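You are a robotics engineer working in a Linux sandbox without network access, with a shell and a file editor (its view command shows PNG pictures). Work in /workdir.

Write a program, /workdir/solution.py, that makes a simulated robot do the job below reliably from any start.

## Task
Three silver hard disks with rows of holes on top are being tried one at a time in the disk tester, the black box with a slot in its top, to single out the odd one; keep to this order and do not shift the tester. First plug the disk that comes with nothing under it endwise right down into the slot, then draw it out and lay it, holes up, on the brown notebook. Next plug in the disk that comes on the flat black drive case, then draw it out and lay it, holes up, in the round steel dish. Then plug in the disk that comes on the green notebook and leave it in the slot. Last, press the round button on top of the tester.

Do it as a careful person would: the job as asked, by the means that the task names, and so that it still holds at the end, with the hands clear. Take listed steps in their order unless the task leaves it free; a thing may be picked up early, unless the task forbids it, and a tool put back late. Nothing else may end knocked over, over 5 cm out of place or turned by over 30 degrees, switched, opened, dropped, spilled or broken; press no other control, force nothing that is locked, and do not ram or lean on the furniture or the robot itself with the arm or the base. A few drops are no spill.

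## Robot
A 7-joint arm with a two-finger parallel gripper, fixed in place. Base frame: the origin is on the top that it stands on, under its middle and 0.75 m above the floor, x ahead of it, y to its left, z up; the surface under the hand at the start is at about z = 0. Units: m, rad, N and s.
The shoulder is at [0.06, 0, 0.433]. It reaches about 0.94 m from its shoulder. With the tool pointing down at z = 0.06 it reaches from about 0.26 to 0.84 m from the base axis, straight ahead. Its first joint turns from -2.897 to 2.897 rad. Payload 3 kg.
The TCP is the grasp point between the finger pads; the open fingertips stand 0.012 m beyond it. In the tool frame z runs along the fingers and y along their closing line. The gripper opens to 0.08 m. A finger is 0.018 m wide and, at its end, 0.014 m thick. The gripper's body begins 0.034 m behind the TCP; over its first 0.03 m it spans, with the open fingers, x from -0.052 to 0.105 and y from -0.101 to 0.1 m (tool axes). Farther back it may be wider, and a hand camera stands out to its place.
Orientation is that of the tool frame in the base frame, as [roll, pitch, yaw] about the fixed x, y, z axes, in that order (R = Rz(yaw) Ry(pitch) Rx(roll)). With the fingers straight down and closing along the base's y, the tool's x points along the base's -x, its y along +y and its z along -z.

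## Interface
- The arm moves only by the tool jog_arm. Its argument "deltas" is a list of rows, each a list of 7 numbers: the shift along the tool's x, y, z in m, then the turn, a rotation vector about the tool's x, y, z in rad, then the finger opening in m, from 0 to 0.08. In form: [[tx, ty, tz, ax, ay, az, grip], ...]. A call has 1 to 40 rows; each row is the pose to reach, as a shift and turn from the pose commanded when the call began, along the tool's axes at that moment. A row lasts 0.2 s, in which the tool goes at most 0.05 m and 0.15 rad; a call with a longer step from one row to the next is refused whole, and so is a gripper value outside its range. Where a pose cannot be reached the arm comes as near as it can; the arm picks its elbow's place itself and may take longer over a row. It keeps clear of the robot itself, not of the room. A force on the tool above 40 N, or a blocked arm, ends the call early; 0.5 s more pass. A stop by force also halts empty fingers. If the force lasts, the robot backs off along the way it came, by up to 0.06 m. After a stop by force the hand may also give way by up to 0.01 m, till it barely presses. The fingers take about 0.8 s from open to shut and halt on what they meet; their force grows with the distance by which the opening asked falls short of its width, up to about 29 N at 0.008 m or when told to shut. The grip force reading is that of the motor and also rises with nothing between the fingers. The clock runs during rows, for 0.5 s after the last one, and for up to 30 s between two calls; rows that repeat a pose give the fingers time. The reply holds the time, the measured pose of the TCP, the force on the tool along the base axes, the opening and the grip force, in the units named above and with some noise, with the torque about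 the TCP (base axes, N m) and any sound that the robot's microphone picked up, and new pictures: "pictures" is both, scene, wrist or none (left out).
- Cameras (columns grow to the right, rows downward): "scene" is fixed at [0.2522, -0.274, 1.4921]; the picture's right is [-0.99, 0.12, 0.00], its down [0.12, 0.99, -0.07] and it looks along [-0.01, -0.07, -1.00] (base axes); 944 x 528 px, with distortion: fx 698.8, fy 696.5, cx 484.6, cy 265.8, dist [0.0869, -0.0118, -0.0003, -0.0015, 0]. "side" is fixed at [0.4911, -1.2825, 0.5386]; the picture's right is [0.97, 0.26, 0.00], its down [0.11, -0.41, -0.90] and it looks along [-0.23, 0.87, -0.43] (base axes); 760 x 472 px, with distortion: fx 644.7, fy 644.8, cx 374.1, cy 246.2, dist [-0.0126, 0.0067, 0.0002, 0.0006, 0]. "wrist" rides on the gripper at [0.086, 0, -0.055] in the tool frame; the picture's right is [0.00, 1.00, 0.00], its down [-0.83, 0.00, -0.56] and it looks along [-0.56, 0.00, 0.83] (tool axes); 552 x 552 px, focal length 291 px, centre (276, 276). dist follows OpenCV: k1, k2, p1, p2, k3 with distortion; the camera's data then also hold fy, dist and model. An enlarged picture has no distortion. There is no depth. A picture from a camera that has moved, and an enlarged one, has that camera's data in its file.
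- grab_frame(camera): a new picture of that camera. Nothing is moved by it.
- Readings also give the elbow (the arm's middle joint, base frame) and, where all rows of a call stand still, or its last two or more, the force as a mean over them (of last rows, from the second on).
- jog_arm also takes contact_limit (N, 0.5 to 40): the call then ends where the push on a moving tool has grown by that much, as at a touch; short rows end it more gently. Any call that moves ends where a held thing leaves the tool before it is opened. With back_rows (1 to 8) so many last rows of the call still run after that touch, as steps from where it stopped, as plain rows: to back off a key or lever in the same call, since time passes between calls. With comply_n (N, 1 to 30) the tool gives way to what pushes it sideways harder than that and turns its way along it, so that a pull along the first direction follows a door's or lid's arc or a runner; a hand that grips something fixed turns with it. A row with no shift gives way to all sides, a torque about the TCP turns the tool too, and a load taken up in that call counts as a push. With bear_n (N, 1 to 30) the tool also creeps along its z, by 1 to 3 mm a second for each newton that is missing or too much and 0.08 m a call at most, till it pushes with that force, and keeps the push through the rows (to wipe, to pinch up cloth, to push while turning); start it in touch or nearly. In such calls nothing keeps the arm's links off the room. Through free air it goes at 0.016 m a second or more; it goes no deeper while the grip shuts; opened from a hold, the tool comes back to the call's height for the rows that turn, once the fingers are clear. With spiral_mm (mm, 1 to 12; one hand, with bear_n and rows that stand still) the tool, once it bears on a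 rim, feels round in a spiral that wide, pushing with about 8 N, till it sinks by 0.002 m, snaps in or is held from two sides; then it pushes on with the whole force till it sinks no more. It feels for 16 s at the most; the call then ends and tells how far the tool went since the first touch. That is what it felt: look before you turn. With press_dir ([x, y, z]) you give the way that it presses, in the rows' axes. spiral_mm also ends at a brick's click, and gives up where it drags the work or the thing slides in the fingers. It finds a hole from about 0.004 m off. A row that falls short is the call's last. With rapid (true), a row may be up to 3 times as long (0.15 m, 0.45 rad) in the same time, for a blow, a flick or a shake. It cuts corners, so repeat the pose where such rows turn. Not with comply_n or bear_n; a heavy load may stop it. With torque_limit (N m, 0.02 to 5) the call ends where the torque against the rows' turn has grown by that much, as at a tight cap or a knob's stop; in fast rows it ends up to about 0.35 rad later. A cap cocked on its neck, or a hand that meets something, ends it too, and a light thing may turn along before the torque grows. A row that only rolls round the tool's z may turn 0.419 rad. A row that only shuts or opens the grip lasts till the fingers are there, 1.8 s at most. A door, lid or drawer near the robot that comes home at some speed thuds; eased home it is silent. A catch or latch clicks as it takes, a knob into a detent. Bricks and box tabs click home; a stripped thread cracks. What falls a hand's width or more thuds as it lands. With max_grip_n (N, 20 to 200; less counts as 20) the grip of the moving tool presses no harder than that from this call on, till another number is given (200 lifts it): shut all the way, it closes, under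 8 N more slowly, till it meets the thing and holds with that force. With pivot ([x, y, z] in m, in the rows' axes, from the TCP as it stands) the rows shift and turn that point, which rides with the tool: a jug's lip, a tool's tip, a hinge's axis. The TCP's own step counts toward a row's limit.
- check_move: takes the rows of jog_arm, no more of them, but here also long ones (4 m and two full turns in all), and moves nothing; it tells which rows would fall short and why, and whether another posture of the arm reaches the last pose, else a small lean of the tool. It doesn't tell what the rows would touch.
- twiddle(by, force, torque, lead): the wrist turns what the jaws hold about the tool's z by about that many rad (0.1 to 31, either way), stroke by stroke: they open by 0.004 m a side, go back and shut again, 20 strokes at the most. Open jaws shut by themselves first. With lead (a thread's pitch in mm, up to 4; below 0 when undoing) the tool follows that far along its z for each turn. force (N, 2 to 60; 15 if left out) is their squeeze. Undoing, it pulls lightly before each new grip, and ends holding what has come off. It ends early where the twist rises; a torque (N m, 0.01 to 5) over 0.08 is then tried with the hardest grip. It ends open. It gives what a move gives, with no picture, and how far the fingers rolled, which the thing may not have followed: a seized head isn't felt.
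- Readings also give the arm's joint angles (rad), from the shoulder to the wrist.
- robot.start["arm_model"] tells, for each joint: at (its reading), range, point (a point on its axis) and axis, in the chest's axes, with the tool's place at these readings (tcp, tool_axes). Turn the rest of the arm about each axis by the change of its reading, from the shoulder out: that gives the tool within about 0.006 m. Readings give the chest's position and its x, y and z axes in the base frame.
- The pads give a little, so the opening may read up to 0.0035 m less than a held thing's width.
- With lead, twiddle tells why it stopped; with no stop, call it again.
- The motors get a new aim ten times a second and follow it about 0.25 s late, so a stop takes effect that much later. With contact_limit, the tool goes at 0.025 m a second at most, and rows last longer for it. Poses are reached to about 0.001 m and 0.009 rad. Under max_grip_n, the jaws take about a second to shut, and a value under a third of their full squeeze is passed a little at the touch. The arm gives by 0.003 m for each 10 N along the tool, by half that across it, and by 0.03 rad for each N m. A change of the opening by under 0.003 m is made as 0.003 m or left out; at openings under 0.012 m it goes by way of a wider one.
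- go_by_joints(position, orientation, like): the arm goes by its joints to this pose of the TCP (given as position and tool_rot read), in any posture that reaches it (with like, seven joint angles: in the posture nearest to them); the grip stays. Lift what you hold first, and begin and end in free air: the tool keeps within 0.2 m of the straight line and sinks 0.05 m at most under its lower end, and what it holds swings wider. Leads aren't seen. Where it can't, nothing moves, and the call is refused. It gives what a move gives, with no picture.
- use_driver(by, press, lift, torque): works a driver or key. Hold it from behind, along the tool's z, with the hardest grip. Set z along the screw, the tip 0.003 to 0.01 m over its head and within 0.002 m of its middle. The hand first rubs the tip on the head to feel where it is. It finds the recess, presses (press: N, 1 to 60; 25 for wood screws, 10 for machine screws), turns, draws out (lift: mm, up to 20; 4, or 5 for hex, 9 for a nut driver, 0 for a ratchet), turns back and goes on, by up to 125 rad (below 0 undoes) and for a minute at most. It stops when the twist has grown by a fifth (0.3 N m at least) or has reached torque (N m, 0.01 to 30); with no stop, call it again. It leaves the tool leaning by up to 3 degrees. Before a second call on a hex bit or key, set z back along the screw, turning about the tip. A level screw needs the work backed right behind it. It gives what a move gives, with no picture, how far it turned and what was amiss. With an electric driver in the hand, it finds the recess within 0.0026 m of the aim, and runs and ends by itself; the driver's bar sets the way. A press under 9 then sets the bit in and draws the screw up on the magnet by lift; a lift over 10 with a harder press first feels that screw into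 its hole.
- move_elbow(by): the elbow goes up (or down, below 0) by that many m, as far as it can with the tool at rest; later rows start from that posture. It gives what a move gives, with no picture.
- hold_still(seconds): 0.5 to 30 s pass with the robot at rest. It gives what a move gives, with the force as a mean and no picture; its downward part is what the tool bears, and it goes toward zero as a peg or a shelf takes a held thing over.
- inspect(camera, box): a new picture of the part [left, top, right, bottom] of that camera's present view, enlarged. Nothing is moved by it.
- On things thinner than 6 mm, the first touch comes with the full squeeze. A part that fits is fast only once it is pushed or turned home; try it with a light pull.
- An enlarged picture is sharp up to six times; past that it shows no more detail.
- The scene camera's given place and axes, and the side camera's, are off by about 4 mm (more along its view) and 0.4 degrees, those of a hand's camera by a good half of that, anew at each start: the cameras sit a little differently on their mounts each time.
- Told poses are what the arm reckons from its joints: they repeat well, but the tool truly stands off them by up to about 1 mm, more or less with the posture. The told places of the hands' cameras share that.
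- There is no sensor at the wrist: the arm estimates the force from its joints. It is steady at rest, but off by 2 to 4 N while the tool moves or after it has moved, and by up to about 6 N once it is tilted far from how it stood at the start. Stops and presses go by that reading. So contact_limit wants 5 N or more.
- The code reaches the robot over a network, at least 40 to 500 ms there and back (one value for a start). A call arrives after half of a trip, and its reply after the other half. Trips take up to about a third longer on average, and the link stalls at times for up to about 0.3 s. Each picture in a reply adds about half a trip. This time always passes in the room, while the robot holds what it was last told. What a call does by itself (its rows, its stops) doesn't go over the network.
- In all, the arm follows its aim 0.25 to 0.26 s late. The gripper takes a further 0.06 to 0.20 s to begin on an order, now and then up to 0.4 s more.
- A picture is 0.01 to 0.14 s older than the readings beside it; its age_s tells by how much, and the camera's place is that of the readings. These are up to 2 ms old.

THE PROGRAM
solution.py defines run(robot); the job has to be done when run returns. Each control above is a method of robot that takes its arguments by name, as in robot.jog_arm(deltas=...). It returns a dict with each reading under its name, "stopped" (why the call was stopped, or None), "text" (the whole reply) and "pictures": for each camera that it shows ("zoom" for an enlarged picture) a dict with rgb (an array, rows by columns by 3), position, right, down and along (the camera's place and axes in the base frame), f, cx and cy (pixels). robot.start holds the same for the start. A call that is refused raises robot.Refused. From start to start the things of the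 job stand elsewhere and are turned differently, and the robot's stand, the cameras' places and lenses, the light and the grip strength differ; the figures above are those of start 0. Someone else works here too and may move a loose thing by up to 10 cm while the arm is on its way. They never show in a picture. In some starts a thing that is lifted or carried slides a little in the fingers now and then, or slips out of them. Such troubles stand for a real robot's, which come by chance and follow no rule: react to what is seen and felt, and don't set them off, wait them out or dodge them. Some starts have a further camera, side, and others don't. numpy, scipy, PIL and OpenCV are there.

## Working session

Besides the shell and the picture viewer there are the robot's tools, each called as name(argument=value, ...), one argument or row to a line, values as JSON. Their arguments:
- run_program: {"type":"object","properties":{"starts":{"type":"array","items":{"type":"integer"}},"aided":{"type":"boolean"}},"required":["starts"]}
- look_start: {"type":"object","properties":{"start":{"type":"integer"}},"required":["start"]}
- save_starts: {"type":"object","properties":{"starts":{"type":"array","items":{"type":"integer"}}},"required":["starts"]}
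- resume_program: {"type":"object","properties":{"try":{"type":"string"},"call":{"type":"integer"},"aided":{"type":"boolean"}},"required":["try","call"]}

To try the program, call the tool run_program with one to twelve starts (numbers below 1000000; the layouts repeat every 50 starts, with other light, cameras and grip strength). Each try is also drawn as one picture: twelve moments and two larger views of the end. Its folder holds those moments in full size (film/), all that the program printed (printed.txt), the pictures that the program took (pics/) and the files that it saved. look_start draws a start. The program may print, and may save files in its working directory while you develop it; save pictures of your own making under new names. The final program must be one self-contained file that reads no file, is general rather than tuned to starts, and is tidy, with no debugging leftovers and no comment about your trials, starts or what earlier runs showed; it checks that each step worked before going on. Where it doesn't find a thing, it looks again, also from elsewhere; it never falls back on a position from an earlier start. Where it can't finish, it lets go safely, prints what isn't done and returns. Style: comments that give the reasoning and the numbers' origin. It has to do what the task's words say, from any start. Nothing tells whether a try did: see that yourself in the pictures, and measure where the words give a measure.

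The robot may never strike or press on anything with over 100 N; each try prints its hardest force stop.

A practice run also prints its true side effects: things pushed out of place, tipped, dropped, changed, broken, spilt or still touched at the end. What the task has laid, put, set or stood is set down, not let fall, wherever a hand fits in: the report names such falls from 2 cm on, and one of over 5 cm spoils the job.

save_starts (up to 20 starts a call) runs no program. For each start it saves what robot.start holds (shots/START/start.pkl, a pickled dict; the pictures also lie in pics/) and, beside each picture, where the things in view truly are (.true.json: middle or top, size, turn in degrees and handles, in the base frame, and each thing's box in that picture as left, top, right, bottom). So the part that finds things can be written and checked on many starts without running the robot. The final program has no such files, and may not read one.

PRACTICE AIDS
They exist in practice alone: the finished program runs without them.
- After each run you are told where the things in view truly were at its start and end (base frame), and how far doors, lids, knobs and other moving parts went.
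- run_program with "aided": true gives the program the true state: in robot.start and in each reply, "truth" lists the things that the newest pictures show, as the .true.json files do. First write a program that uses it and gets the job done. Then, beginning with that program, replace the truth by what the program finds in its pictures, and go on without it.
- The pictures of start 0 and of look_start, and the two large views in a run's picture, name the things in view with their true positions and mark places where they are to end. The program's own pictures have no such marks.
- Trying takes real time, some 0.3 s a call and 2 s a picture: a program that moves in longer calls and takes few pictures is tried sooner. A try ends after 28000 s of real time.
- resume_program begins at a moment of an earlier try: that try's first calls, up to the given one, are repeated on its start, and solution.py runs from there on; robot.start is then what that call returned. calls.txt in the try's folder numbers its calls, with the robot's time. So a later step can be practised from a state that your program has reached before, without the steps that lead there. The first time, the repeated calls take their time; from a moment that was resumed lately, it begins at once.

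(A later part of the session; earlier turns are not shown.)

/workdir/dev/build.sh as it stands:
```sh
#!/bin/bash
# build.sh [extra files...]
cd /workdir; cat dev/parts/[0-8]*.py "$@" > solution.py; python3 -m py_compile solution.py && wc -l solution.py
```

```bash
cd /workdir; sed -n 1,370p dev/parts/60_job.py
```

```text
# ---------------------------------------------------------------- grips and the workplace
# A grip is the tool's pose in the disk's frame. The fingers always close on the disk's long sides.

def grip(degrees, along, height=None, spare=0.001):
    """The tool leans by degrees from straight onto the holes toward the connector. Without a height,
    the fingertips end spare above whatever the disk lies on."""
    sin, cos = np.sin(np.radians(degrees)), np.cos(np.radians(degrees))
    height = 0.012 * cos + 0.009 * sin + spare - THICK if height is None else height
    return axes(cos * Y + sin * Z, sin * Y - cos * Z, [0, along, height])


def fingertips(point, ahead, degrees, roll=0):
    """The tool pose that puts the lowest edge of the shut fingertips on a point. They point down,
    by degrees ahead and by roll degrees aside."""
    sin, cos = np.sin(np.radians(degrees)), np.cos(np.radians(degrees))
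    T = axes(ahead, sin * ahead - cos * Z, point) @ turn(np.radians(roll) * X)
    return T @ shift([*np.sign(T[2, :2].round(3)) * [0.009, 0.012], -0.012])


# At 37 degrees the hand clears the bench both with the disk lying and with it standing, and the
# camera faces the holes. In the slot that grip would put the hand behind the tester, under the shelf,
# so the disk is stood on its end and taken anew from its back, with the tool 28 degrees off the vertical.
FLAT_GRIP, END_GRIP = grip(37, -0.026), grip(118, -0.029, -0.008)
BACK_GRIP = shift(-THICK * Z) @ HOLES_DOWN @ FLAT_GRIP
# For a disk that has fallen beside something, or out of reach of the usual grips.
ODD_GRIPS = [face @ end @ grip(degrees, along, spare=0.002) for face in (np.eye(4), shift(-THICK * Z) @ HOLES_DOWN)
             for end in (np.eye(4), turn(np.pi * Z)) for degrees in (37, 10) for along in (-0.026, 0.0, 0.03)]
# The slot is keyed: the holes face away from the button. The lip at the connector adds 0.4 mm on their side.
SEATED = shift([0, -0.0004, SLOT_FLOOR]) @ UPRIGHT


def overhead(place):
    """Tool poses with the camera 0.26 m above a place, from where it shows half a metre of the bench."""
    return [level(*place[:2], 0.16, yaw) @ FLAT_GRIP for yaw in YAWS]


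def aslant(place, yaws):
    """Tool poses from which the camera looks down on a place at 45 degrees, heading as the y axis of a
    frame with one of the yaws. A disk that stands or leans shows its face only so."""
    return [level(*place[:2], 0.05, yaw) @ turn(np.pi / 4 * X) @ turn(roll * Z) @ raised(FLAT_GRIP, 0.15)
            for yaw in yaws for roll in (0, np.pi)]


# What the arm has to keep off, measured in pictures of the workplace: boxes in the base frame ...
STAND = [(np.eye(4), [-0.25, -0.135, 0], [0.16, 0.215, 0.1]), (np.eye(4), [-0.1, -0.085, 0], [0.135, 0.085, 0.5])]
LOW_THINGS = np.eye(4), [-2, -2, -1], [2, 2, 0.035]  # the layer in which small things lie about
# ... and boxes in the bench's frame, which is the tester's as it first stands.
SHELF = [-1.5, 0.018, 0.29], [0.33, 0.5, 0.345]
FURNITURE = [SHELF,
             ([-1.5, 0.1, 0.3], [0.33, 0.5, 0.62]),  # things on the shelf
             ([-0.6, 0.0, 0], [-0.255, 0.3, 0.29]),  # loudspeaker
             ([0.295, 0.065, 0], [0.33, 0.4, 0.3]),  # the shelf's side
             ([0.35, -0.16, 0], [0.9, 0.4, 0.4]),  # cabinet
             ([-0.23, -0.135, 0], [-0.17, 0.11, 0.044]),  # power strip
             ([-0.22, -0.035, 0.03], [-0.17, 0.1, 0.095]),  # its switch and the mains adapter
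             ([-0.17, -0.025, 0.03], [-0.13, 0.01, 0.085]),  # the cord, where it hangs in the air
             ([-0.13, 0.02, 0], [-0.06, 0.07, 0.02]),  # ... and where it lies
             ([0.045, -0.34, 0], [0.255, -0.28, 0.019])]  # battery
# A disk is carried low and well inside the bench's edges (in front, and at x = 0.335), in case it should fall.
FRONT_EDGE = -0.63
CARRYING_SPACE = [-0.28, FRONT_EDGE + 0.1, 0], [0.25, 0.05, 0.19]
ANYWHERE = np.eye(4), [-2, -2, -2], [2, 2, 2]
OVER_SLOT = 0.045  # this far above its seat a disk clears the tester by 10 mm, and the camera the shelf by 23 mm
OVER_PLACE = 0.045  # ... and the dish's rim by 25 mm
YAWS = np.radians(np.arange(0, 360, 30))


# ---------------------------------------------------------------- the job

class Job:
    def __init__(self, robot):
        self.arm = Arm(robot)
        self.planner, self.eyes = self.arm.planner, Eyes(self.arm)
        self.fixed_cameras = [camera for camera in ("scene", "side") if camera in robot.start["pictures"]]
        self.tester, self.notebook, self.dish = Tester("the tester"), Notebook("the brown notebook"), Dish("the dish")
        self.disks = [Disk(f"the {which} disk") for which in ("first", "second", "third")]
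        self.things = [self.tester, self.notebook, self.dish, *self.disks]
        self.bench = None
        self.held, self.in_hand = None, None  # the disk in the fingers, and its pose in the tool's frame
        self.supports = []  # boxes round what the disks came on, and round whatever was felt on the bench
        self.blocked = []  # grips that the fingers could not get down to
        # Drawn in to 0.33 m from the base axis, the hand is clear of the shelf in any direction.
        self.drawn_in = pose(self.arm.tool[:3, :3], [*0.33 * unit(self.arm.tool[:2, 3]), 0.36])

    # ------------------------------------------------------------ getting about

    def room(self):
        return STAND + ([] if self.bench is None else [(self.bench, *box) for box in FURNITURE])

    def loose(self, *but):
        """Boxes round the things of the job, and round what the disks came on."""
        return self.supports + [box for thing in self.things for box in thing.boxes()
                                if thing is not self.held and thing not in but]

    def load(self):
        """The fingers and what they hold, as points in the tool's frame."""
        return FINGERS if self.held is None else np.vstack([FINGERS, apply(self.in_hand, box_points(*DISK_BOX))])

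    def plan(self, poses, *but, now=None, rounds=1):
        """Cost and posture for gliding through the poses; the cost is infinite where there is no room."""
        now = self.arm.joints if now is None else now
        cost, gap, joints = self.planner.posture(poses, self.room() + self.loose(*but), now, rounds)
        return (cost, joints) if gap > 0.005 else (np.inf, None)

    def over_slot(self, T):
        return self.tester.pose is not None and beside(T, self.tester.pose) < 0.06 and T[2, 3] < 0.2

    def in_slot(self, disk):
        """Whether a disk's connector end is inside the tester's body, which it can only be in the slot."""
        end = apply(disk.pose, [0, HALF_LENGTH, -THICK / 2])
        return box_gap(end, self.tester.pose, *TESTER_BOX) < -0.007 and lean(disk.pose, UPRIGHT) < 0.4

    def in_front(self, T, distance=0.08):
        return shift(-distance * self.tester.pose[:3, 1]) @ T

    def rise(self):
        """Go straight up until fingers and load are clear of everything, or as far as the shelf allows."""
        heights, joints, rows = np.arange(0, 0.15, 0.005), self.arm.joints, []
        for height in heights:
            rows.append(joints := self.planner.inverse(raised(self.arm.tool, height), joints)[0][0])
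        below = self.planner.clearance(np.array(rows), self.loose() + [LOW_THINGS], self.load())
        above = self.planner.clearance(np.array(rows), [] if self.bench is None else [(self.bench, *SHELF)]) - 0.012
        height = heights[np.minimum(np.minimum(below, np.minimum.accumulate(above)), 0.03).argmax()]
        if self.held and self.over_slot(self.arm.tool):
            # A disk comes out of its connector at about 5 N; much more would move the tester.
            if height and self.arm.lift(height, 0.005, 15):
                raise Trouble("the disk sticks in the slot")
        elif height:
            self.arm.move(raised(self.arm.tool, height), 0.02)

    def withdraw(self):
        self.rise()
        if self.over_slot(self.arm.tool):
            if self.held:
                # The tester slides too easily for a disk that is still in it to be felt, so this is seen to.
                self.look()
                if gaps(apply(self.held.pose, box_points(*DISK_BOX)), self.tester.boxes()) < 0.003:
                    raise Trouble(f"{self.held.name} has slid too far to clear the tester")
            self.arm.move(self.in_front(self.arm.tool))

    def travel(self, poses, *but):
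        """Take the tool to the first of the poses, in a posture from which it can glide through the rest.
        There is little room over the tester, so the hand goes in and out from the front, in a straight line."""
        self.withdraw()
        way = [self.in_front(poses[0])] + poses if self.over_slot(poses[0]) else poses
        boxes = self.room() + self.loose() + [LOW_THINGS]
        fence = (self.bench, *CARRYING_SPACE) if self.held else ANYWHERE
        for _ in range(3):
            _, joints = self.plan(way, *but, rounds=5)
            if joints is not None:
                with suppress(Refusal):  # the next plan takes another posture
                    self.arm.swing(self.planner.route(self.arm.joints, joints, boxes, self.load(), fence), way[0])
                    return self.arm.move(poses[0])
        raise Trouble("there is no room for the arm")

    def visit(self, options):
        """Go to the handiest of these poses; tell whether the arm got there."""
        costs = [self.plan([T])[0] for T in options]
        with suppress(Trouble):
            if np.isfinite(min(costs)):
                self.travel([options[np.argmin(costs)]])
                return True
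        return False

    # ------------------------------------------------------------ looking

    def vantages(self, near=None):
        """Name cameras to look through, one after the other, and move the arm so that each shows more."""
        def from_hand(stations):
            return ("wrist" for options in stations if self.visit(options))

        if near is not None:
            yield from from_hand([overhead(near)] + [aslant(near, yaws) for yaws in YAWS.reshape(4, 3)])
        yield "scene"
        start = np.arctan2(self.drawn_in[1, 3], self.drawn_in[0, 3])
        # Swung to either side of the work, the arm frees the view of the fixed cameras.
        for swing in (0, 0.9, -0.9) if self.bench is None else yaw_of(self.bench) + np.radians([90, -25]) - start:
            if self.visit([turn((swing + more) * Z) @ self.drawn_in for more in (-0.1, 0, 0.1)]):
                yield from self.fixed_cameras + ["wrist"]
        if self.bench is not None:  # these places cover the bench within reach
            places = apply(self.bench, [[0.05, -0.45, 0], [0.13, -0.16, 0], [-0.14, -0.25, 0], [-0.1, -0.15, 0]])
            yield from from_hand([overhead(place) for place in places])
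            yield from from_hand([aslant(place, yaws) for place in places[:3] for yaws in YAWS.reshape(3, 4)])

    def look_round(self, thing, count=1):
        """Search the bench for count things that look like this one; yields each picture's full set."""
        near = None if thing.pose is None else thing.pose[:3, 3]
        for camera in self.vantages(near):
            view = self.eyes.view(camera)
            if camera == "wrist":
                middle, half = view.ahead(), 0.3
            elif near is not None:
                middle, half = near, 0.35
            else:
                middle, half = (self.drawn_in[:3, 3], 0.7) if self.bench is None else (apply(self.bench, -0.25 * Y), 0.45)
            found = self.eyes.search(thing, view, camera, middle, half, self.twins(thing), count)
            if len(found) == count:
                yield found
        raise Trouble(f"{thing.name} is nowhere to be seen")

    def twins(self, thing):
        return [other.pose for other in self.things
                if type(other) is type(thing) and other is not thing and other.pose is not None]

    def find(self, thing):
        _, T, _ = next(self.look_round(thing))[0]
        thing.pose, thing.lost = thing.settled(T), False

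    def floor(self, T):
        """The height under which a disk at T is hidden."""
        return TESTER_TOP + 0.001 if self.tester.pose is not None and beside(T, self.tester.pose) < 0.03 else -1.0

    def look(self):
        """A picture from the hand. A held disk may have slid along its length, or swung about the line
        between the fingers, so its place in the hand is measured anew each time. Slid by one row of
        holes, it still scores nearly 0.7 at its old place, so only 0.8 ends the search."""
        view = self.eyes.view()
        if self.held:
            found, spread = [], np.array([0.001, 0.003, 0.003, 0.1, 0.01, 0.01])
            for wider, swing, slide in [(1, 0, 0)] + [(2, a, b) for a in (0, 0.45, -0.45) for b in (0, 0.012, 0.024)]:
                in_hand = turn(swing * Y) @ self.in_hand @ shift(slide * Y)
                guess = self.arm.tool @ in_hand
                found.append(view.track(DISK, guess, wider * spread, self.floor(guess), inv(in_hand)[:3, 3]))
                if found[-1][0] > 0.8:
                    break
            score, T = max(found, key=lambda match: match[0])
            if score < 0.68:
                raise Trouble(f"{self.held.name} is not seen in the fingers")
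            self.held.pose, self.in_hand = T, inv(self.arm.tool) @ T
            view.hide(T, DISK_BOX)
        return view

    def sight(self, thing, view):
        """Measure a thing in a picture from the hand, also if someone has moved it by the 10 cm that
        they may. Tells how far it was from where it was thought to be."""
        found, is_disk = [], isinstance(thing, Disk)
        seated = is_disk and thing.lost and self.over_slot(thing.pose)  # it may have dropped into the slot
        guess = self.tester.pose @ SEATED if seated else thing.pose
        score, T = thing.match(view, guess, floor=self.floor(guess) if is_disk else -1.0)
        if thing.convincing(score, T, view, (seated or not thing.lost) and apart(T, guess)[0] < 0.015):
            found.append((score, T))
        if all(score < 0.7 for score, _ in found):
            places = self.eyes.search(thing, view, "wrist", thing.pose[:3, 3], 0.14, self.twins(thing))
            found += [place[:2] for place in places]
        thing.lost = not found
        if thing.lost:
            raise Trouble(f"{thing.name} is not where it was")
        _, T = max(found, key=lambda place: place[0])
        before, thing.pose = thing.pose, thing.settled(T)
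        distance, angle = apart(before, thing.pose)
        return distance + 0.05 * angle

    def relocate(self, thing):
        """Look for a lost thing from where the hand is, then from elsewhere."""
        if self.over_slot(thing.pose):
            self.visit(aslant(self.tester.pose[:3, 3], yaw_of(self.tester.pose) + np.array([-0.2, 0, 0.2])))
        try:
            self.sight(thing, self.look())
        except Trouble:
            self.find(thing)

    def sort_disks(self):
        """Find the three disks, and tell them apart by what they lie on: the greenest surround is the
        notebook's, and the drive case holds its disk 16 mm higher than the bare bench does."""
        sample = Disk("a row of three disks")
        sample.rests, sample.spread, sample.least = [raised(HOLES_UP, 0.008)], (0.005, 0.005, 0.012, 0.01, 0.01, 0.08), 0.8
        rim = edge_rect(shift(-THICK * Z), 0.044, 0.062)[:, :3]
        for found in self.look_round(sample, 3):
            greenness = [view.colour(apply(T, rim)) @ [-0.5, 1, -0.5] for _, T, view in found]
            _, third, _ = found.pop(np.argmax(greenness))
            first, second = sorted((T for _, T, _ in found), key=lambda T: T[2, 3])
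            if second[2, 3] - first[2, 3] > 0.007:
                break
        for disk, T, height in zip(self.disks, (first, second, third), (0.0, 0.016, 0.007)):
            under = level(*T[:2, 3], height, yaw_of(T))
            disk.pose, disk.lost = under @ HOLES_UP, False
            self.supports.append((under, [-0.046, -0.071, -height], [0.046, 0.061, 0]))

    def survey(self):
        if self.bench is None:
            self.find(self.tester)
            self.bench = self.tester.pose
        if self.disks[0].pose is None:
            self.sort_disks()
        for thing in (self.notebook, self.dish):
            if thing.lost:
                self.find(thing)

    def calibrate(self):
        """The hand camera's told place is off by some millimetres, and the open fingers have only 4 mm
        to spare at each side of a disk. So look at the first disk from several sides."""
        disk, sightings = self.disks[0], []
        sides = [(0, 0), (45, 0), (45, 35), (-45, 35), (-45, 0)] + [(yaw, tip) for tip in (20, 0) for yaw in (90, -90, 180, 135, -135)]
        for yaw, tip in np.radians(sides):
            if len(sightings) < 5 and self.visit([disk.pose @ turn(yaw * Z) @ turn(-tip * X) @ raised(FLAT_GRIP, 0.08)]):
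                view = self.look()
                if self.sight(disk, view) > 0.015:
                    sightings = []
                sightings.append((view, view.fit(DISK, disk.pose, disk.spread)[1]))
        if len(sightings) < 3:
            raise Trouble("too few views of the first disk")
        self.eyes.calibrate(sightings)

    def view_tester(self):
        """A picture of the tester from the front, with the hand well clear of it."""
        self.travel([self.in_front(raised(self.tester.pose @ SEATED @ END_GRIP, OVER_SLOT + 0.01), 0.1)])
        return self.look()

    def register(self):
        """All that a fixed camera showed is off together, by up to 2 cm, which is as much as the hand
        has to spare under the shelf. A close look at the tester takes that error out."""
        self.sight(self.tester, self.view_tester())
        if beside(self.tester.pose, self.bench) < 0.03:  # else someone has moved it
            correction, self.bench = self.tester.pose @ inv(self.bench), self.tester.pose
            correction[2, 3] = 0
            self.supports = [(correction @ T, low, high) for T, low, high in self.supports]
            for thing in (self.notebook, self.dish, *self.disks[1:]):
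                thing.pose = correction @ thing.pose

    # ------------------------------------------------------------ taking and setting down

    def clear_of(self, points, boxes):
        """Whether points can come down to their place without meeting a box. The last 3 mm are left
        out, since a box that they are to rest on may be that much off."""
        column = points + np.arange(0.003, 0.035, 0.005)[:, None, None] * Z
        return gaps(column, boxes).min() > 0.0005

    def above(self, goal, distance):
        """The pose from which the open fingers come down on goal, square to their closing line."""
        return shift(distance * unit(Z - goal[2, 1] * goal[:3, 1])) @ goal

    def approach(self, goal):
        """Tool poses from which a disk is looked at and then taken at goal."""
        headroom = (self.tester.pose @ SEATED @ END_GRIP)[2, 3] + OVER_SLOT - goal[2, 3]
        return [self.above(goal, np.clip(headroom, 0.03, 0.07) if self.over_slot(goal) else 0.07), goal]

    def around(self, disk):
        """Boxes round everything but a disk and what it lies in."""
        return [box for box in self.room() + self.loose(disk) if box_gap(disk.pose[:3, 3], *box) > 0]

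    def choose_grip(self, disk, wanted):
        """The wanted grip if there is room for it, else one from which the disk can be stood up, else
        any, else None."""
        if self.in_slot(disk):
            return END_GRIP
        usual, best = [wanted, FLAT_GRIP, END_GRIP, BACK_GRIP], (7, None)
        for rank, option in enumerate(usual + ODD_GRIPS):
            goal = disk.pose @ option
            fingers = apply(goal, FINGERS)
            if (goal[2, 2] < -0.4 and fingers[:, 2].min() > -0.002 and self.clear_of(fingers, self.around(disk))
                    and not any(option is other for other in self.blocked)):
                cost = self.plan(self.approach(goal), disk, rounds=2)[0]
                if rank < len(usual) and cost < 7:
                    return option
                best = min(best, (cost, option), key=lambda pair: pair[0])
        return best[1]

    def stroke(self, points, ways):
        """For the first of the ways that the shut fingertips have room for from one of the points:
        the tool's poses above that point, at it and at the end of the way. None if there is no room."""
        leans = [(degrees, roll) for roll in (0, 18, -18) for degrees in (0, 15, 30, 45)]
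        tips = [(fingertips(point, turn(yaw * Z)[:3, 0], *lean), k / 4 + lean[0] / 60 + abs(lean[1]) / 30)
                for k, point in enumerate(points) for yaw in yaw_of(self.bench) + YAWS for lean in leans]
        boxes = self.room() + self.loose()
        hands = np.array([apply(T, np.vstack([HAND, WRIST])) for T, _ in tips])
        at_start = np.minimum(gaps(hands, boxes), gaps(hands + 0.03 * Z, boxes)).clip(None, hands[..., 2].min(1))
        fits = np.flatnonzero(at_start > 0.005)
        for way in ways if len(fits) else ():
            room = np.min([at_start[fits]] + [gaps(hands[fits] + share * way, boxes) for share in (0.33, 0.67, 1)], axis=0)
            ranked = sorted((tips[k][1] - 100 * min(gap, 0.02), k) for k, gap in zip(fits, room) if gap > 0.005)
```

```bash
cd /workdir; sed -n 371,740p dev/parts/60_job.py
```

```text
            for batch in (ranked[:12], ranked[12::max(len(ranked) // 24, 1)]):
                paths = [[raised(tips[k][0], 0.03), tips[k][0], shift(way) @ tips[k][0]] for _, k in batch]
                costs = [self.plan(path)[0] + rank for path, (rank, _) in zip(paths, batch)]
                if np.isfinite(min(costs, default=np.inf)):
                    return paths[np.argmin(costs)]
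        return None

    def remoteness(self, flat, boxes, places):
        """How far a disk that lies like flat has to be slid from each of the places to reach the open bench.
        The distances spread over a grid; narrow passages count up to threefold, and boxes twentyfold."""
        cell, home = 0.015, self.spots()[0][:3, 3]
        local = np.moveaxis(np.mgrid[-0.4:0.34:cell, FRONT_EDGE:0.25:cell, 0:1], 0, -1)[:, :, 0]
        grid, body = apply(self.bench, local), apply(flat, box_points(*DISK_BOX)) - [*flat[:2, 3], -0.004]
        gap = gaps(grid[..., None, :] + body, boxes)
        toll = cell * np.where(gap > 0, 2 * np.exp(-gap.clip(0) / 0.015), 19)
        far, steps = 100 * np.linalg.norm(grid - home, axis=2), cell * np.hypot(*np.mgrid[-1:2, -1:2])
        for _ in range(120):
            far = np.minimum(far, ndimage.grey_erosion(far, structure=-steps) + toll)
        cells = (apply(inv(self.bench), places) - local[0, 0])[:, :2] / cell
        return ndimage.map_coordinates(far, cells.T, order=1, mode="nearest")

    def drag(self, disk):
        """The hand is 20 cm wide, so a disk that has fallen close to something may allow no grip.
        Then it is slid toward the open bench, with the shut fingertips pressed on its top."""
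        boxes, body = self.around(disk), apply(raised(disk.pose, 0.004), box_points(*DISK_BOX))
        rest = HOLES_UP if disk.pose[2, 2] > 0 else HOLES_DOWN
        flat = at_height(levelled(disk.pose, rest), rest[2, 3])
        ways = np.array([length * turn(yaw * Z)[:3, 0] for length in (0, 0.025, 0.05, 0.08, 0.12) for yaw in yaw_of(self.bench) + YAWS])
        swept = np.array([gaps(body + np.linspace(0.1, 1, 10)[:, None, None] * way, boxes).min() for way in ways])
        far = self.remoteness(flat, boxes, flat[:3, 3] + ways)
        worth = far[0] - far + 50 * np.minimum(swept - min(gaps(body, boxes), 0.002), 0)  # it must not push anything along
        top = [[x, y, rest[2, 3] - THICK] for x, y in ((0, 0), (0, 0.035), (0, -0.035), (0.02, 0), (-0.02, 0))]
        path = self.stroke(apply(disk.pose, top), [ways[k] for k in np.argsort(-worth) if worth[k] > 0.005])
        if path is None:
            raise Trouble(f"there is no room to reach {disk.name}")
        way = path[2][:3, 3] - path[1][:3, 3]
        self.touch(path, disk)
        self.arm.wipe(way, 8)
        return shift(way) @ flat

    def tip_over(self, disk):
        """The fingers cannot span a disk that stands on its long side. Such a one, or one that stands
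        out of reach of any grip, is tipped over by its upper edge, toward the open bench if it can be."""
        boxes, corners = self.around(disk), apply(disk.pose, box_points([-0.036, -HALF_LENGTH, -THICK], DISK_BOX[1], step=1))
        crest, foot = (corners[np.abs(corners[:, 2] - z) < 0.012].mean(0) for z in (corners[:, 2].max(), corners[:, 2].min()))
        options = []
        for side, rest in ((-1, HOLES_UP), (1, HOLES_DOWN)):
            ahead = side * unit(disk.pose[:3, 2] * [1, 1, 0])
            flat = pose(levelled(disk.pose, rest)[:3, :3], [*(foot + crest[2] / 2 * ahead)[:2], rest[2, 3]])
            # Pushed 35 mm past its foot, it is far beyond its balance.
            options.append((flat, crest - 0.035 * ahead - 0.01 * Z, ((foot - crest) @ ahead + 0.07) * ahead))
        for k in np.argsort(self.remoteness(flat, boxes, np.array([option[0][:3, 3] for option in options]))):
            flat, point, way = options[k]
            path = self.stroke([point], [way])
            if path:
                break
        else:
            raise Trouble(f"there is no room to reach {disk.name}")
        self.withdraw()
        self.arm.fingers(SHUT)
        self.travel(path, disk)
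        if not self.arm.lower(path[1], TOUCH + 2, 0.004):
            self.arm.lower(path[2], TOUCH + 2, 0.004)
        return flat

    def make_room(self, disk):
        """Shift a disk that allows no grip, once a close look at its face has borne out where it is."""
        place, standing = disk.pose[:3, 3], abs(disk.pose[2, 2]) < 0.45
        facing = np.arctan2(disk.pose[0, 2], -disk.pose[1, 2]) + np.radians([0, -25, 25, 180, 155, 205])
        if self.visit(aslant(place, facing) if standing else overhead(place)) and self.sight(disk, self.look()) > 0.01:
            return
        try:
            disk.pose = self.tip_over(disk) if standing else self.drag(disk)
        finally:
            disk.lost, self.blocked = True, []
        self.rise()
        self.arm.fingers(OPEN)
        self.relocate(disk)

    def reach_round(self, disk, chosen):
        """Bring the open fingers round a disk, looking at it at each stage; tell whether it stayed put."""
        distance, angle = apart(self.arm.tool, disk.pose @ chosen)
        if not self.in_slot(disk) or distance > 0.01 or angle > 0.1:  # else they are still round it
            self.travel(self.approach(disk.pose @ chosen), disk)
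            if self.sight(disk, self.look()) > 0.02:
                return False
            self.arm.move(self.above(disk.pose @ chosen, 0.03))
            if self.sight(disk, self.look()) > 0.006:
                return False
            goal = disk.pose @ chosen
            self.arm.move(self.above(goal, 0.025), within=0.001)
            if self.arm.lower(goal, TOUCH + 2, 0.004, 0.003):
                if self.arm.tool[2, 3] > goal[2, 3] + 0.003:
                    if self.sight(disk, self.look()) < 0.004:
                        self.blocked.append(chosen)
                    raise Trouble(f"something is in the way of the fingers at {disk.name}")
                self.arm.lift(0.001)
        return self.sight(disk, self.look()) < 0.005

    def pick(self, disk, wanted):
        for _ in range(12):
            chosen = self.choose_grip(disk, wanted)
            if chosen is None:
                self.make_room(disk)
            elif self.reach_round(disk, chosen):
                break
        else:
            raise Trouble(f"{disk.name} cannot be taken")
        self.arm.fingers(SHUT)
        if not 0.066 < self.arm.opening < 0.075:
            raise Trouble(f"the fingers did not close on {disk.name}")
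        self.arm.holding, self.blocked = True, []
        self.held, self.in_hand = disk, inv(self.arm.tool) @ disk.pose
        self.in_hand[1, 3] = 0  # the fingers have centred it
        disk.laid = False
        self.rise()
        self.look()

    def release(self):
        self.held = None
        self.arm.fingers(OPEN)

    def set_down(self, goal):
        """From above goal, lower the held disk until it is borne there, and let go once it sits straight."""
        for _ in range(4):
            self.look()
            aim = goal @ inv(self.in_hand)
            borne = self.arm.feel_down(aim, 0.01, 0.002)
            self.look()
            # A standing disk topples at 0.1 rad.
            if lean(self.held.pose, goal) < (0.03 if lean(goal, UPRIGHT) < 0.1 else 0.06):
                if not borne or abs(self.held.pose[2, 3] - goal[2, 3]) > 0.006:
                    self.supports.append((level(*goal[:2, 3], 0, 0), [-0.03, -0.03, 0], [0.03, 0.03, 0.001]))
                    raise Trouble(f"{self.held.name} is not borne where it should be")
                self.held.pose = self.held.settled(self.held.pose)
                return self.release()
            self.arm.lift(0.015)
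        raise Trouble(f"{self.held.name} keeps turning in the fingers")

    def spots(self):
        """Three places on the bare bench that have most room round them. A disk that slips may tumble
        17 cm, so tall things, among which it would be hard to get at, and the bench's edge count most."""
        local = np.array([[x, y, 0.005] for x in np.arange(-0.15, 0.2, 0.02) for y in np.arange(-0.44, -0.12, 0.02)])
        grid, boxes, spots = apply(self.bench, local)[:, None], self.room() + self.loose(), []
        tall = [box for box in boxes if box[2][2] > 0.03]
        room = np.min([2.5 * gaps(grid, boxes), gaps(grid, tall), local[:, 1] - FRONT_EDGE - 0.05], axis=0)
        for _ in range(3):
            best = local[room.argmax()]
            spots.append(at_height(self.bench @ shift(best), 0))
            room[np.linalg.norm(local - best, axis=1) < 0.09] = -1
        return spots

    def put_aside(self, wanted):
        """Stand the held disk on a free spot, ready for the wanted grip. If the present grip does not
        allow that, lay it there, ready for a grip that does."""
        boxes, options = self.room() + self.loose(), []
        for rest, following in ((UPRIGHT, wanted), (HOLES_UP, FLAT_GRIP), (HOLES_DOWN, BACK_GRIP)):
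            for spot in self.spots():
                for goal in (spot @ turn(yaw * Z) @ rest for yaw in YAWS):
                    aim = goal @ inv(self.in_hand)
                    if aim[2, 2] < -0.3 and self.clear_of(apply(raised(goal, 0.001), box_points(*DISK_BOX, 0.01)), boxes):
                        cost, joints = self.plan([raised(aim, 0.065), aim])
                        if joints is not None:
                            options.append((cost + self.plan(self.approach(goal @ following), now=joints)[0], goal))
                cost, goal = min(options, key=lambda option: option[0], default=(np.inf, None))
                if cost < 6:
                    break
            if np.isfinite(cost):
                aim = goal @ inv(self.in_hand)
                self.travel([raised(aim, 0.065), aim])
                return self.set_down(goal)
        raise Trouble(f"there is no room to put {self.held.name} aside")

    def obtain(self, disk, wanted):
        """Get a disk into the wanted grip, however it lies now."""
        for _ in range(4):
            self.pick(disk, wanted)
            distance, angle = apart(inv(self.in_hand), wanted)
            if distance < 0.01 and angle < 0.2:
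                return
            self.put_aside(wanted)
        raise Trouble(f"{disk.name} does not come into the right grip")

    def touch(self, path, *but):
        """Shut the fingers and bring their tips from the path's first pose down on something at its second.
        Gives the force reading in free air."""
        self.withdraw()
        self.arm.fingers(SHUT)
        self.travel(path, *but)
        free, self.arm.clicked = self.arm.push, False
        if not self.arm.feel_down(path[1], 0.006, 0.0015) or self.arm.tool[2, 3] > path[1][2, 3] + 0.008:
            raise Trouble("the fingertips did not meet what was seen")
        return free

    def press(self, point, force, degrees, height):
        """Press straight down on a point of the tester, coming from height above it. The tool leans
        toward the front by degrees, which keeps the hand off the shelf and off a plugged disk."""
        aim = fingertips(point, self.tester.pose[:3, 1], degrees)
        free = self.touch([raised(aim, height), aim], *self.disks)
        if not self.arm.clicked:
            self.arm.bear(force, free)
        self.arm.move(raised(aim, height))
        self.arm.move(self.in_front(self.arm.tool))
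        self.arm.fingers(OPEN)

    # ------------------------------------------------------------ the steps

    def insert(self):
        """Push the held disk down into the slot and let go. The slot leaves 1 mm to spare, so disk and
        slot are measured in one picture, in which the camera's errors cancel."""
        def aim():
            return self.tester.pose @ SEATED @ inv(self.in_hand)

        for _ in range(3):
            self.travel([self.in_front(raised(aim(), OVER_SLOT + 0.01)), raised(aim(), OVER_SLOT), aim()], self.tester)
            if self.sight(self.tester, self.look()) < 0.025:
                break
        # The disk must not hide the slot, so that is looked at from in front: at first from where a disk
        # that slips would fall toward the open bench, and after a miss from nearer by.
        for back, nudge in ((0.045, 0.0), (0.02, 0.0), (0.02, 0.0005), (0.02, -0.0005)):
            self.arm.move(self.in_front(raised(aim(), OVER_SLOT), back))
            self.sight(self.tester, self.look())
            self.arm.move(self.in_front(raised(aim(), OVER_SLOT - 0.005), nudge), 0.01, within=0.0003)
            free = self.arm.push
            self.arm.lower(at_height(self.arm.tool, aim()[2, 3] - 0.002), TOUCH + 3, 0.003, 0.01)
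            # It meets its connector 4 mm short of home, and goes in at about 15 N.
            if self.arm.tool[2, 3] < aim()[2, 3] + 0.008:
                self.arm.bear(20, free)
                self.look()
                return self.release()
            self.arm.move(at_height(self.arm.tool, aim()[2, 3] + OVER_SLOT), 0.005)
            self.look()
        raise Trouble(f"{self.held.name} does not go into the slot")

    def proud(self, disk):
        """How far a disk in the slot is seen to stand above its seat."""
        self.sight(disk, self.look())
        if not self.in_slot(disk):
            raise Trouble(f"{disk.name} is not in the slot")
        return disk.pose[2, 3] - (self.tester.pose @ SEATED)[2, 3]

    def plug(self, disk):
        self.obtain(disk, END_GRIP)
        self.insert()
        if self.proud(disk) > 0.0018:
            # A weak grip slips before the connector gives, so push on the disk's end.
            self.press(apply(disk.pose, [0, -HALF_LENGTH, -THICK / 2]), 25, 28, 0.01)
            self.travel(self.approach(disk.pose @ END_GRIP), disk)
            self.arm.move(disk.pose @ END_GRIP, 0.01)
            if self.proud(disk) > 0.0028:
                raise Trouble(f"{disk.name} does not go right down")

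    def lies_on(self, disk, target):
        """Whether a disk is seen to lie, holes up, on the notebook or in the dish."""
        if not disk.laid:
            return False
        options = [level(*disk.pose[:3, 3] + 0.085 * Z, yaw) @ FLAT_GRIP for yaw in yaw_of(disk.pose) + YAWS]
        self.travel([min(options, key=lambda T: self.plan([T])[0])])
        view = self.look()
        self.sight(disk, view)
        view.hide(disk.pose, DISK_BOX)
        self.sight(target, view)
        height = disk.pose[2, 3] - THICK - target.seat
        return beside(disk.pose, target.pose) < target.leeway and lean(disk.pose, HOLES_UP) < 0.2 and abs(height) < 0.008

    def place_on(self, target):
        """The handiest pose for the held disk in the middle of the target; along the notebook if it can be."""
        def cost(goal):
            aim = goal @ inv(self.in_hand)
            askew = abs(goal[:3, 0] @ target.pose[:3, 1]) if target is self.notebook else 0
            return self.plan([raised(aim, OVER_PLACE), aim])[0] + askew

        # With its tab, the disk's middle lies 3 mm behind that of its face.
        return min((target.pose @ level(0, 0, target.seat, yaw) @ shift(0.003 * Y) @ HOLES_UP for yaw in YAWS), key=cost)

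    def lay(self, disk, target):
        if self.lies_on(disk, target):
            return
        self.obtain(disk, FLAT_GRIP)
        for _ in range(3):
            # From right above, the disk hides the target, so it is looked at from one side first.
            goal = self.place_on(target)
            asides = [goal @ shift([side * 0.11, back, 0.1]) @ inv(self.in_hand) for side in (1, -1) for back in (-0.03, -0.07)]
            self.travel([min(asides, key=lambda T: self.plan([T])[0])])
            if self.sight(target, self.look()) > 0.03:
                continue
            goal = self.place_on(target)
            aim = goal @ inv(self.in_hand)
            self.travel([raised(aim, OVER_PLACE), aim])
            self.arm.move(raised(aim, 0.035))
            # The dish is wide enough to show round the disk, and must not be met by its rim.
            if target is self.notebook or self.sight(target, self.look()) < 0.01:
                self.set_down(shift([*(target.pose[:2, 3] - apply(goal, -0.003 * Y)[:2]), 0]) @ goal)
                disk.laid = True
                break
        if not self.lies_on(disk, target):
            raise Trouble(f"{disk.name} does not lie right on {target.name}")

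    def push_button(self):
        view = self.view_tester()
        view.hide(self.disks[2].pose, (DISK_BOX[0], [0.036, SLOT_FLOOR + HALF_LENGTH - TESTER_TOP, 0]))
        self.sight(self.tester, view)
        self.press(apply(self.tester.pose, BUTTON), 22, 35, 0.03)
        if not self.arm.clicked:
            raise Trouble("the button did not click")

    # ------------------------------------------------------------ when something goes wrong

    def free_hand(self):
        """End with open, empty fingers; a held disk is set down first."""
        if self.held and not self.arm.holding:
            self.held.pose, self.held.lost, self.held = self.arm.tool @ self.in_hand, True, None
        if self.held:
            try:
                self.put_aside(END_GRIP if apart(inv(self.in_hand), END_GRIP)[1] < 0.5 else FLAT_GRIP)
            except Dropped:
                return self.free_hand()
            except Trouble:
                self.arm.holding = False
                self.arm.lower(at_height(self.arm.tool, 0.0), TOUCH + 2, 0.004)
                self.held.pose, self.held.lost, self.held = self.arm.tool @ self.in_hand, True, None
        self.arm.fingers(OPEN)
        self.rise()

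    def recover(self):
        self.free_hand()
        for thing in self.things:
            if thing.lost and thing.pose is not None:
                self.relocate(thing)

    def persist(self, step, *things):
        """Try a step until it works, looking again after each failure. Tells whether it worked."""
        patience = 24  # a slip is chance and costs little of it; other failures tend to repeat
        while patience > 0:
            try:
                if patience < 24:
                    self.recover()
                step(*things)
                return True
            except Trouble as trouble:
                print(f"Trouble: {trouble}.")
                patience -= 1 if isinstance(trouble, Dropped) else 3
        return False

    def stand_clear(self):
        self.free_hand()
        self.withdraw()


def run(robot):
    job = Job(robot)
    first, second, third = job.disks
    steps = [("find the things", job.survey),
             ("check the hand camera", job.calibrate),
             ("measure the tester's place", job.register),
             ("plug in the first disk", job.plug, first),
             ("lay it on the brown notebook", job.lay, first, job.notebook),
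             ("plug in the second disk", job.plug, second),
             ("lay it in the dish", job.lay, second, job.dish),
             ("plug in the third disk", job.plug, third),
             ("see that the first disk is still on the notebook", job.lay, first, job.notebook),
             ("see that the second disk is still in the dish", job.lay, second, job.dish),
             ("press the button", job.push_button)]
    while steps and job.persist(*steps[0][1:]):
        steps.pop(0)
    try:
        job.stand_clear()
    except Trouble as trouble:
        print(f"The hand could not be drawn back: {trouble}.")
    print("Not done: " + "; ".join(step[0] for step in steps) + "." if steps else "The job is done.")
```

```bash
cd /workdir; cat dev/hook.py; cat dev/stress.py; dev/build.sh dev/hook.py; (OMP_NUM_THREADS=1 timeout 500 python3 dev/mock.py drop 0 8 > /tmp/mock_drop.txt 2>&1 &) ; OMP_NUM_THREADS=1 timeout 500 python3 dev/mock.py plain 0 10 2>&1 | tail -30
```

```text
# ======== development hook
import time, pickle, traceback
np.set_printoptions(precision=1, suppress=True, linewidth=200)
_L = open('log.txt', 'w'); _S = dict(n=0, t=0, truth=None, depth=0, pic=0)
def _log(*a):
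    print(f"[{_S['n']:3d} {_S['t']:5.0f}]", ' ' * _S['depth'], *a, file=_L, flush=True)
_NAMES = {'Disk': 'spare disk', 'Tester': 'disk tester bay', 'Notebook': 'brown notebook', 'Dish': 'steel parts dish'}
def _err(thing, T):
    ts = [t for t in _S['truth'] or [] if t['name'] == _NAMES[type(thing).__name__]]
    if not ts: return ''
    c = apply(T, {'Disk': [0, -0.005, -0.005], 'Tester': [0, 0, 0.02], 'Notebook': [0, 0, 0.004], 'Dish': [0, 0, 0.021]}[type(thing).__name__])
    t = min(ts, key=lambda t: np.linalg.norm(t.get('centre', t.get('top')) - c)); e = (c - t.get('centre', t.get('top'))) * 1000
    return f"err {e}" + (f" tilt {np.degrees(np.arccos(np.clip(T[2,2],-1,1))):.1f}/{t['tilt']}" if 'tilt' in t and isinstance(thing, Disk) else '') + (' <<<' if np.abs(e).max() > 4.5 else '')
_call = Arm.call
def _c(self, control, **k):
    _S['n'] += 1
    inner = self.robot
    class P:
        Refused = inner.Refused
        def __getattr__(s, name):
            def f(**kk):
                r = getattr(inner, name)(**kk); _S['t'] = r.get('t') or _S['t']
                if r.get('pictures'): _S['pic'] += 1
                if r.get('truth') and r.get('pictures'): _S['truth'] = r['truth']
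                h = [l for l in r['text'].splitlines() if l.startswith('heard')]
                if h or (r.get('stopped') and 'as much as was asked' not in r['stopped']): _log('>>', name, r.get('stopped'), h)
                if name == 'go_by_joints' and self.holding and _S.get('job') and _S['job'].bench is not None: _S.setdefault('way', []).append(apply(inv(_S['job'].bench), r['position']))
                return r
            return f
    self.robot = P()
    try: return _call(self, control, **k)
    finally: self.robot = inner
Arm.call = _c
def _wrap(cls, name, after=None, quiet=False):
    f = getattr(cls, name)
    def g(self, *a, **k):
        if not quiet: _log(name, *[x.name for x in a if isinstance(x, Thing)]); _S['depth'] += 1
        try:
            r = f(self, *a, **k)
            if after: after(self, r, *a, **k)
            return r
        except Trouble as e:
            if not getattr(e, 'told', 0): e.told = 1; _log('TROUBLE in', name, ':', e, 'pic', _S['pic'], 'scores', np.round(_S.get('sc', [])[-4:], 2).tolist())
            raise
        finally:
            if not quiet: _S['depth'] -= 1
    setattr(cls, name, g)
def _b(j, T): return (apply(inv(j.bench), T[:3, 3]) if j.bench is not None else T[:3, 3]) * 1000
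_wrap(View, 'track', lambda v, r, *a, **k: _S.setdefault('sc', []).append(r[0]), True)
def _sc():
    s = _S.get('sc', []); _S['sc'] = []; return f'{s[0]:.2f}' + (f' max {max(s):.2f} n{len(s)}' if len(s) > 1 else '') if s else ''
def _look(j, v):
    if j.held:
        g = min((FLAT_GRIP, END_GRIP, BACK_GRIP), key=lambda g: apart(g, inv(j.in_hand))[1]); e = twist(j.in_hand @ g)
        _log('look pic', _S['pic'], _sc(), 'in hand', e[:3] * 1000, np.degrees(e[3:]), _err(j.held, j.held.pose))
_wrap(Job, 'look', _look, True)
_wrap(Job, 'sight', lambda j, r, t, v: _log('sight', t.name, 'pic', _S['pic'], _sc(), f'moved {r*1000:.1f}', 'at', _b(j, t.pose), _err(t, t.pose)), True)
_wrap(Arm, 'wipe', lambda a, r, w, f: _log('wipe', w * 1000, a.push), True)
_wrap(Eyes, 'search', lambda e, r, t, v, cam, *a, **k: _log('search', t.name, cam, 'pic', _S['pic'], np.round(_S.pop('sc', []), 2).tolist()[-14:], '->', [(round(float(s), 2), (T[:3, 3] * 1000).round().tolist(), _err(t, T)) for s, T, _ in r]), True)
_wrap(Eyes, 'calibrate', lambda e, r, s: _log('mount', len(s), twist(e.mount)[:3] * 1000, np.round(np.degrees(twist(e.mount)[3:]), 2).tolist()), True)
_wrap(Arm, 'lower', lambda a, r, h, *x, **k: _log('lower', r, f'left {(a.tool[2,3]-h[2,3])*1000:.1f} F {a.push}'), True)
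_wrap(Arm, 'bear', lambda a, r, f, free: _log('bear', f'z {a.tool[2,3]*1000:.1f} F {a.push} free {free} click {a.clicked}'), True)
def _tr(j, r, poses, *b):
    w = np.array(_S.pop('way', [[0, 0, 0]])) * 1000
    _log('travel', _b(j, j.arm.tool), 'q', j.arm.joints, f'gap {j.planner.clearance(j.arm.joints, j.room())[0]*1000:.0f}', f'carry Ymin {w[:,1].min():.0f} Xmax {w[:,0].max():.0f} zmax {w[:,2].max():.0f}' if j.held else '')
_wrap(Job, 'travel', _tr, True)
_wrap(Job, 'proud', lambda j, r, d: _log(f'proud {r*1000:.1f}'), True)
_wrap(Job, 'choose_grip', lambda j, r, *a: _log('grip', [i for i, g in enumerate([FLAT_GRIP, END_GRIP, BACK_GRIP] + ODD_GRIPS) if g is r]), True)
for _n in 'survey calibrate register drag tip_over plug lay pick put_aside set_down insert press push_button recover find'.split(): _wrap(Job, _n)
_wrap(Job, 'lies_on', lambda j, r, d, t: _log('lies_on', r, f'{beside(d.pose,t.pose)*1000:.1f} z {(d.pose[2,3]-THICK-t.seat)*1000:.1f} lean {np.degrees(lean(d.pose,HOLES_UP)):.1f}'), True)
_init = Job.__init__
def _i(self, robot):
    _init(self, robot); _S['job'] = self
Job.__init__ = _i
_wrap(Job, 'visit', lambda j, r, o: r or _log('visit failed'), True)


# ======== stress test: let the disk go at random moments
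_R = np.random.default_rng(int(time.time())); _S['fuse'] = None
_call2 = Arm.call
def _c2(self, control, **k):
    if not self.holding: _S['fuse'] = None
    elif control in ('jog_arm', 'go_by_joints'):
        if _S['fuse'] is None:
            end = apart(inv(_S['job'].in_hand), END_GRIP)[1] < 0.5
            _S['fuse'] = int(_R.integers(1, 11 if end else 9)) if _R.random() < (P_END if end else P_FLAT) else 999
        _S['fuse'] -= 1
        if _S['fuse'] == 0:
            if control == 'jog_arm': k['deltas'] = k['deltas'][:1 + int(_R.integers(len(k['deltas'])))]
            _call2(self, control, **k); self.holding = False
            _call2(self, 'jog_arm', deltas=[[0.0] * 6 + [0.076]] * 2); _call2(self, 'jog_arm', deltas=[[0.0] * 6 + [0.076]] * 2)
            _log('INJECT at', _b(_S['job'], self.tool), control)
            raise Dropped('injected')
    return _call2(self, control, **k)
Arm.call = _c2
P_END, P_FLAT = 0.6, 0.25
def run(robot):
    job = Job(robot); d = job.disks[0]
    steps = [(job.survey,), (job.calibrate,), (job.register,)] + [(job.plug, d), (job.lay, d, job.notebook), (job.plug, d), (job.lay, d, job.dish)]
    for n, s in enumerate(steps):
        if not job.persist(*s): print('FAILED at step', n); break
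    job.stand_clear()
1704 solution.py
0 {} [] calls 236 gap 11 48s The job is done. 
1 {} [] calls 231 gap 18 41s The job is done. 
2 {} [] calls 233 gap 18 31s The job is done. 
3 {} [] calls 237 gap 18 28s The job is done. 
4 {} [] calls 235 gap 18 31s The job is done. 
5 {} [] calls 234 gap 18 33s The job is done. 
6 {} [] calls 233 gap 18 29s The job is done. 
7 {} [] calls 227 gap 18 37s The job is done. 
8 {} [] calls 230 gap 18 40s The job is done. 
9 {} [] calls 221 gap 11 43s The job is done. 
```

```bash
cat /tmp/mock_drop.txt | cut -c1-400
```

```text
0 {'seed': 0, 'drop': 42} ['drop2 [ 0.2 -0.3] up=True'] calls 247 gap 11 51s the disk slipped out of the fingers. The job is done. 
1 {'seed': 1, 'drop': 24} ['drop1 [ 0.  -0.2] up=False'] calls 252 gap 18 42s the disk slipped out of the fingers. The job is done. 
2 {'seed': 2, 'drop': 42} ['drop2 [ 0.1 -0.3] up=True'] calls 261 gap 18 37s the disk slipped out of the fingers. The job is done. 
3 {'seed': 3, 'drop': 40} ['drop1 [ 0.1 -0.5] up=False'] calls 270 gap 18 33s the disk slipped out of the fingers. The job is done. 
4 {'seed': 4, 'drop': 36} ['drop1 [ 0.2 -0.3] up=True', 'drag', 'drag'] calls 255 gap 13 36s the disk slipped out of the fingers. The job is done. 
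5 {'seed': 5, 'drop': 33} ['drop1 [ 0.  -0.3] up=True'] calls 245 gap 18 34s the disk slipped out of the fingers. The job is done. 
6 {'seed': 6, 'drop': 22} ['drop1 [ 0.1 -0.3] up=True'] calls 259 gap 18 40s the disk slipped out of the fingers. The job is done. 
7 {'seed': 7, 'drop': 47} [] calls 227 gap 18 40s The job is done. 
```

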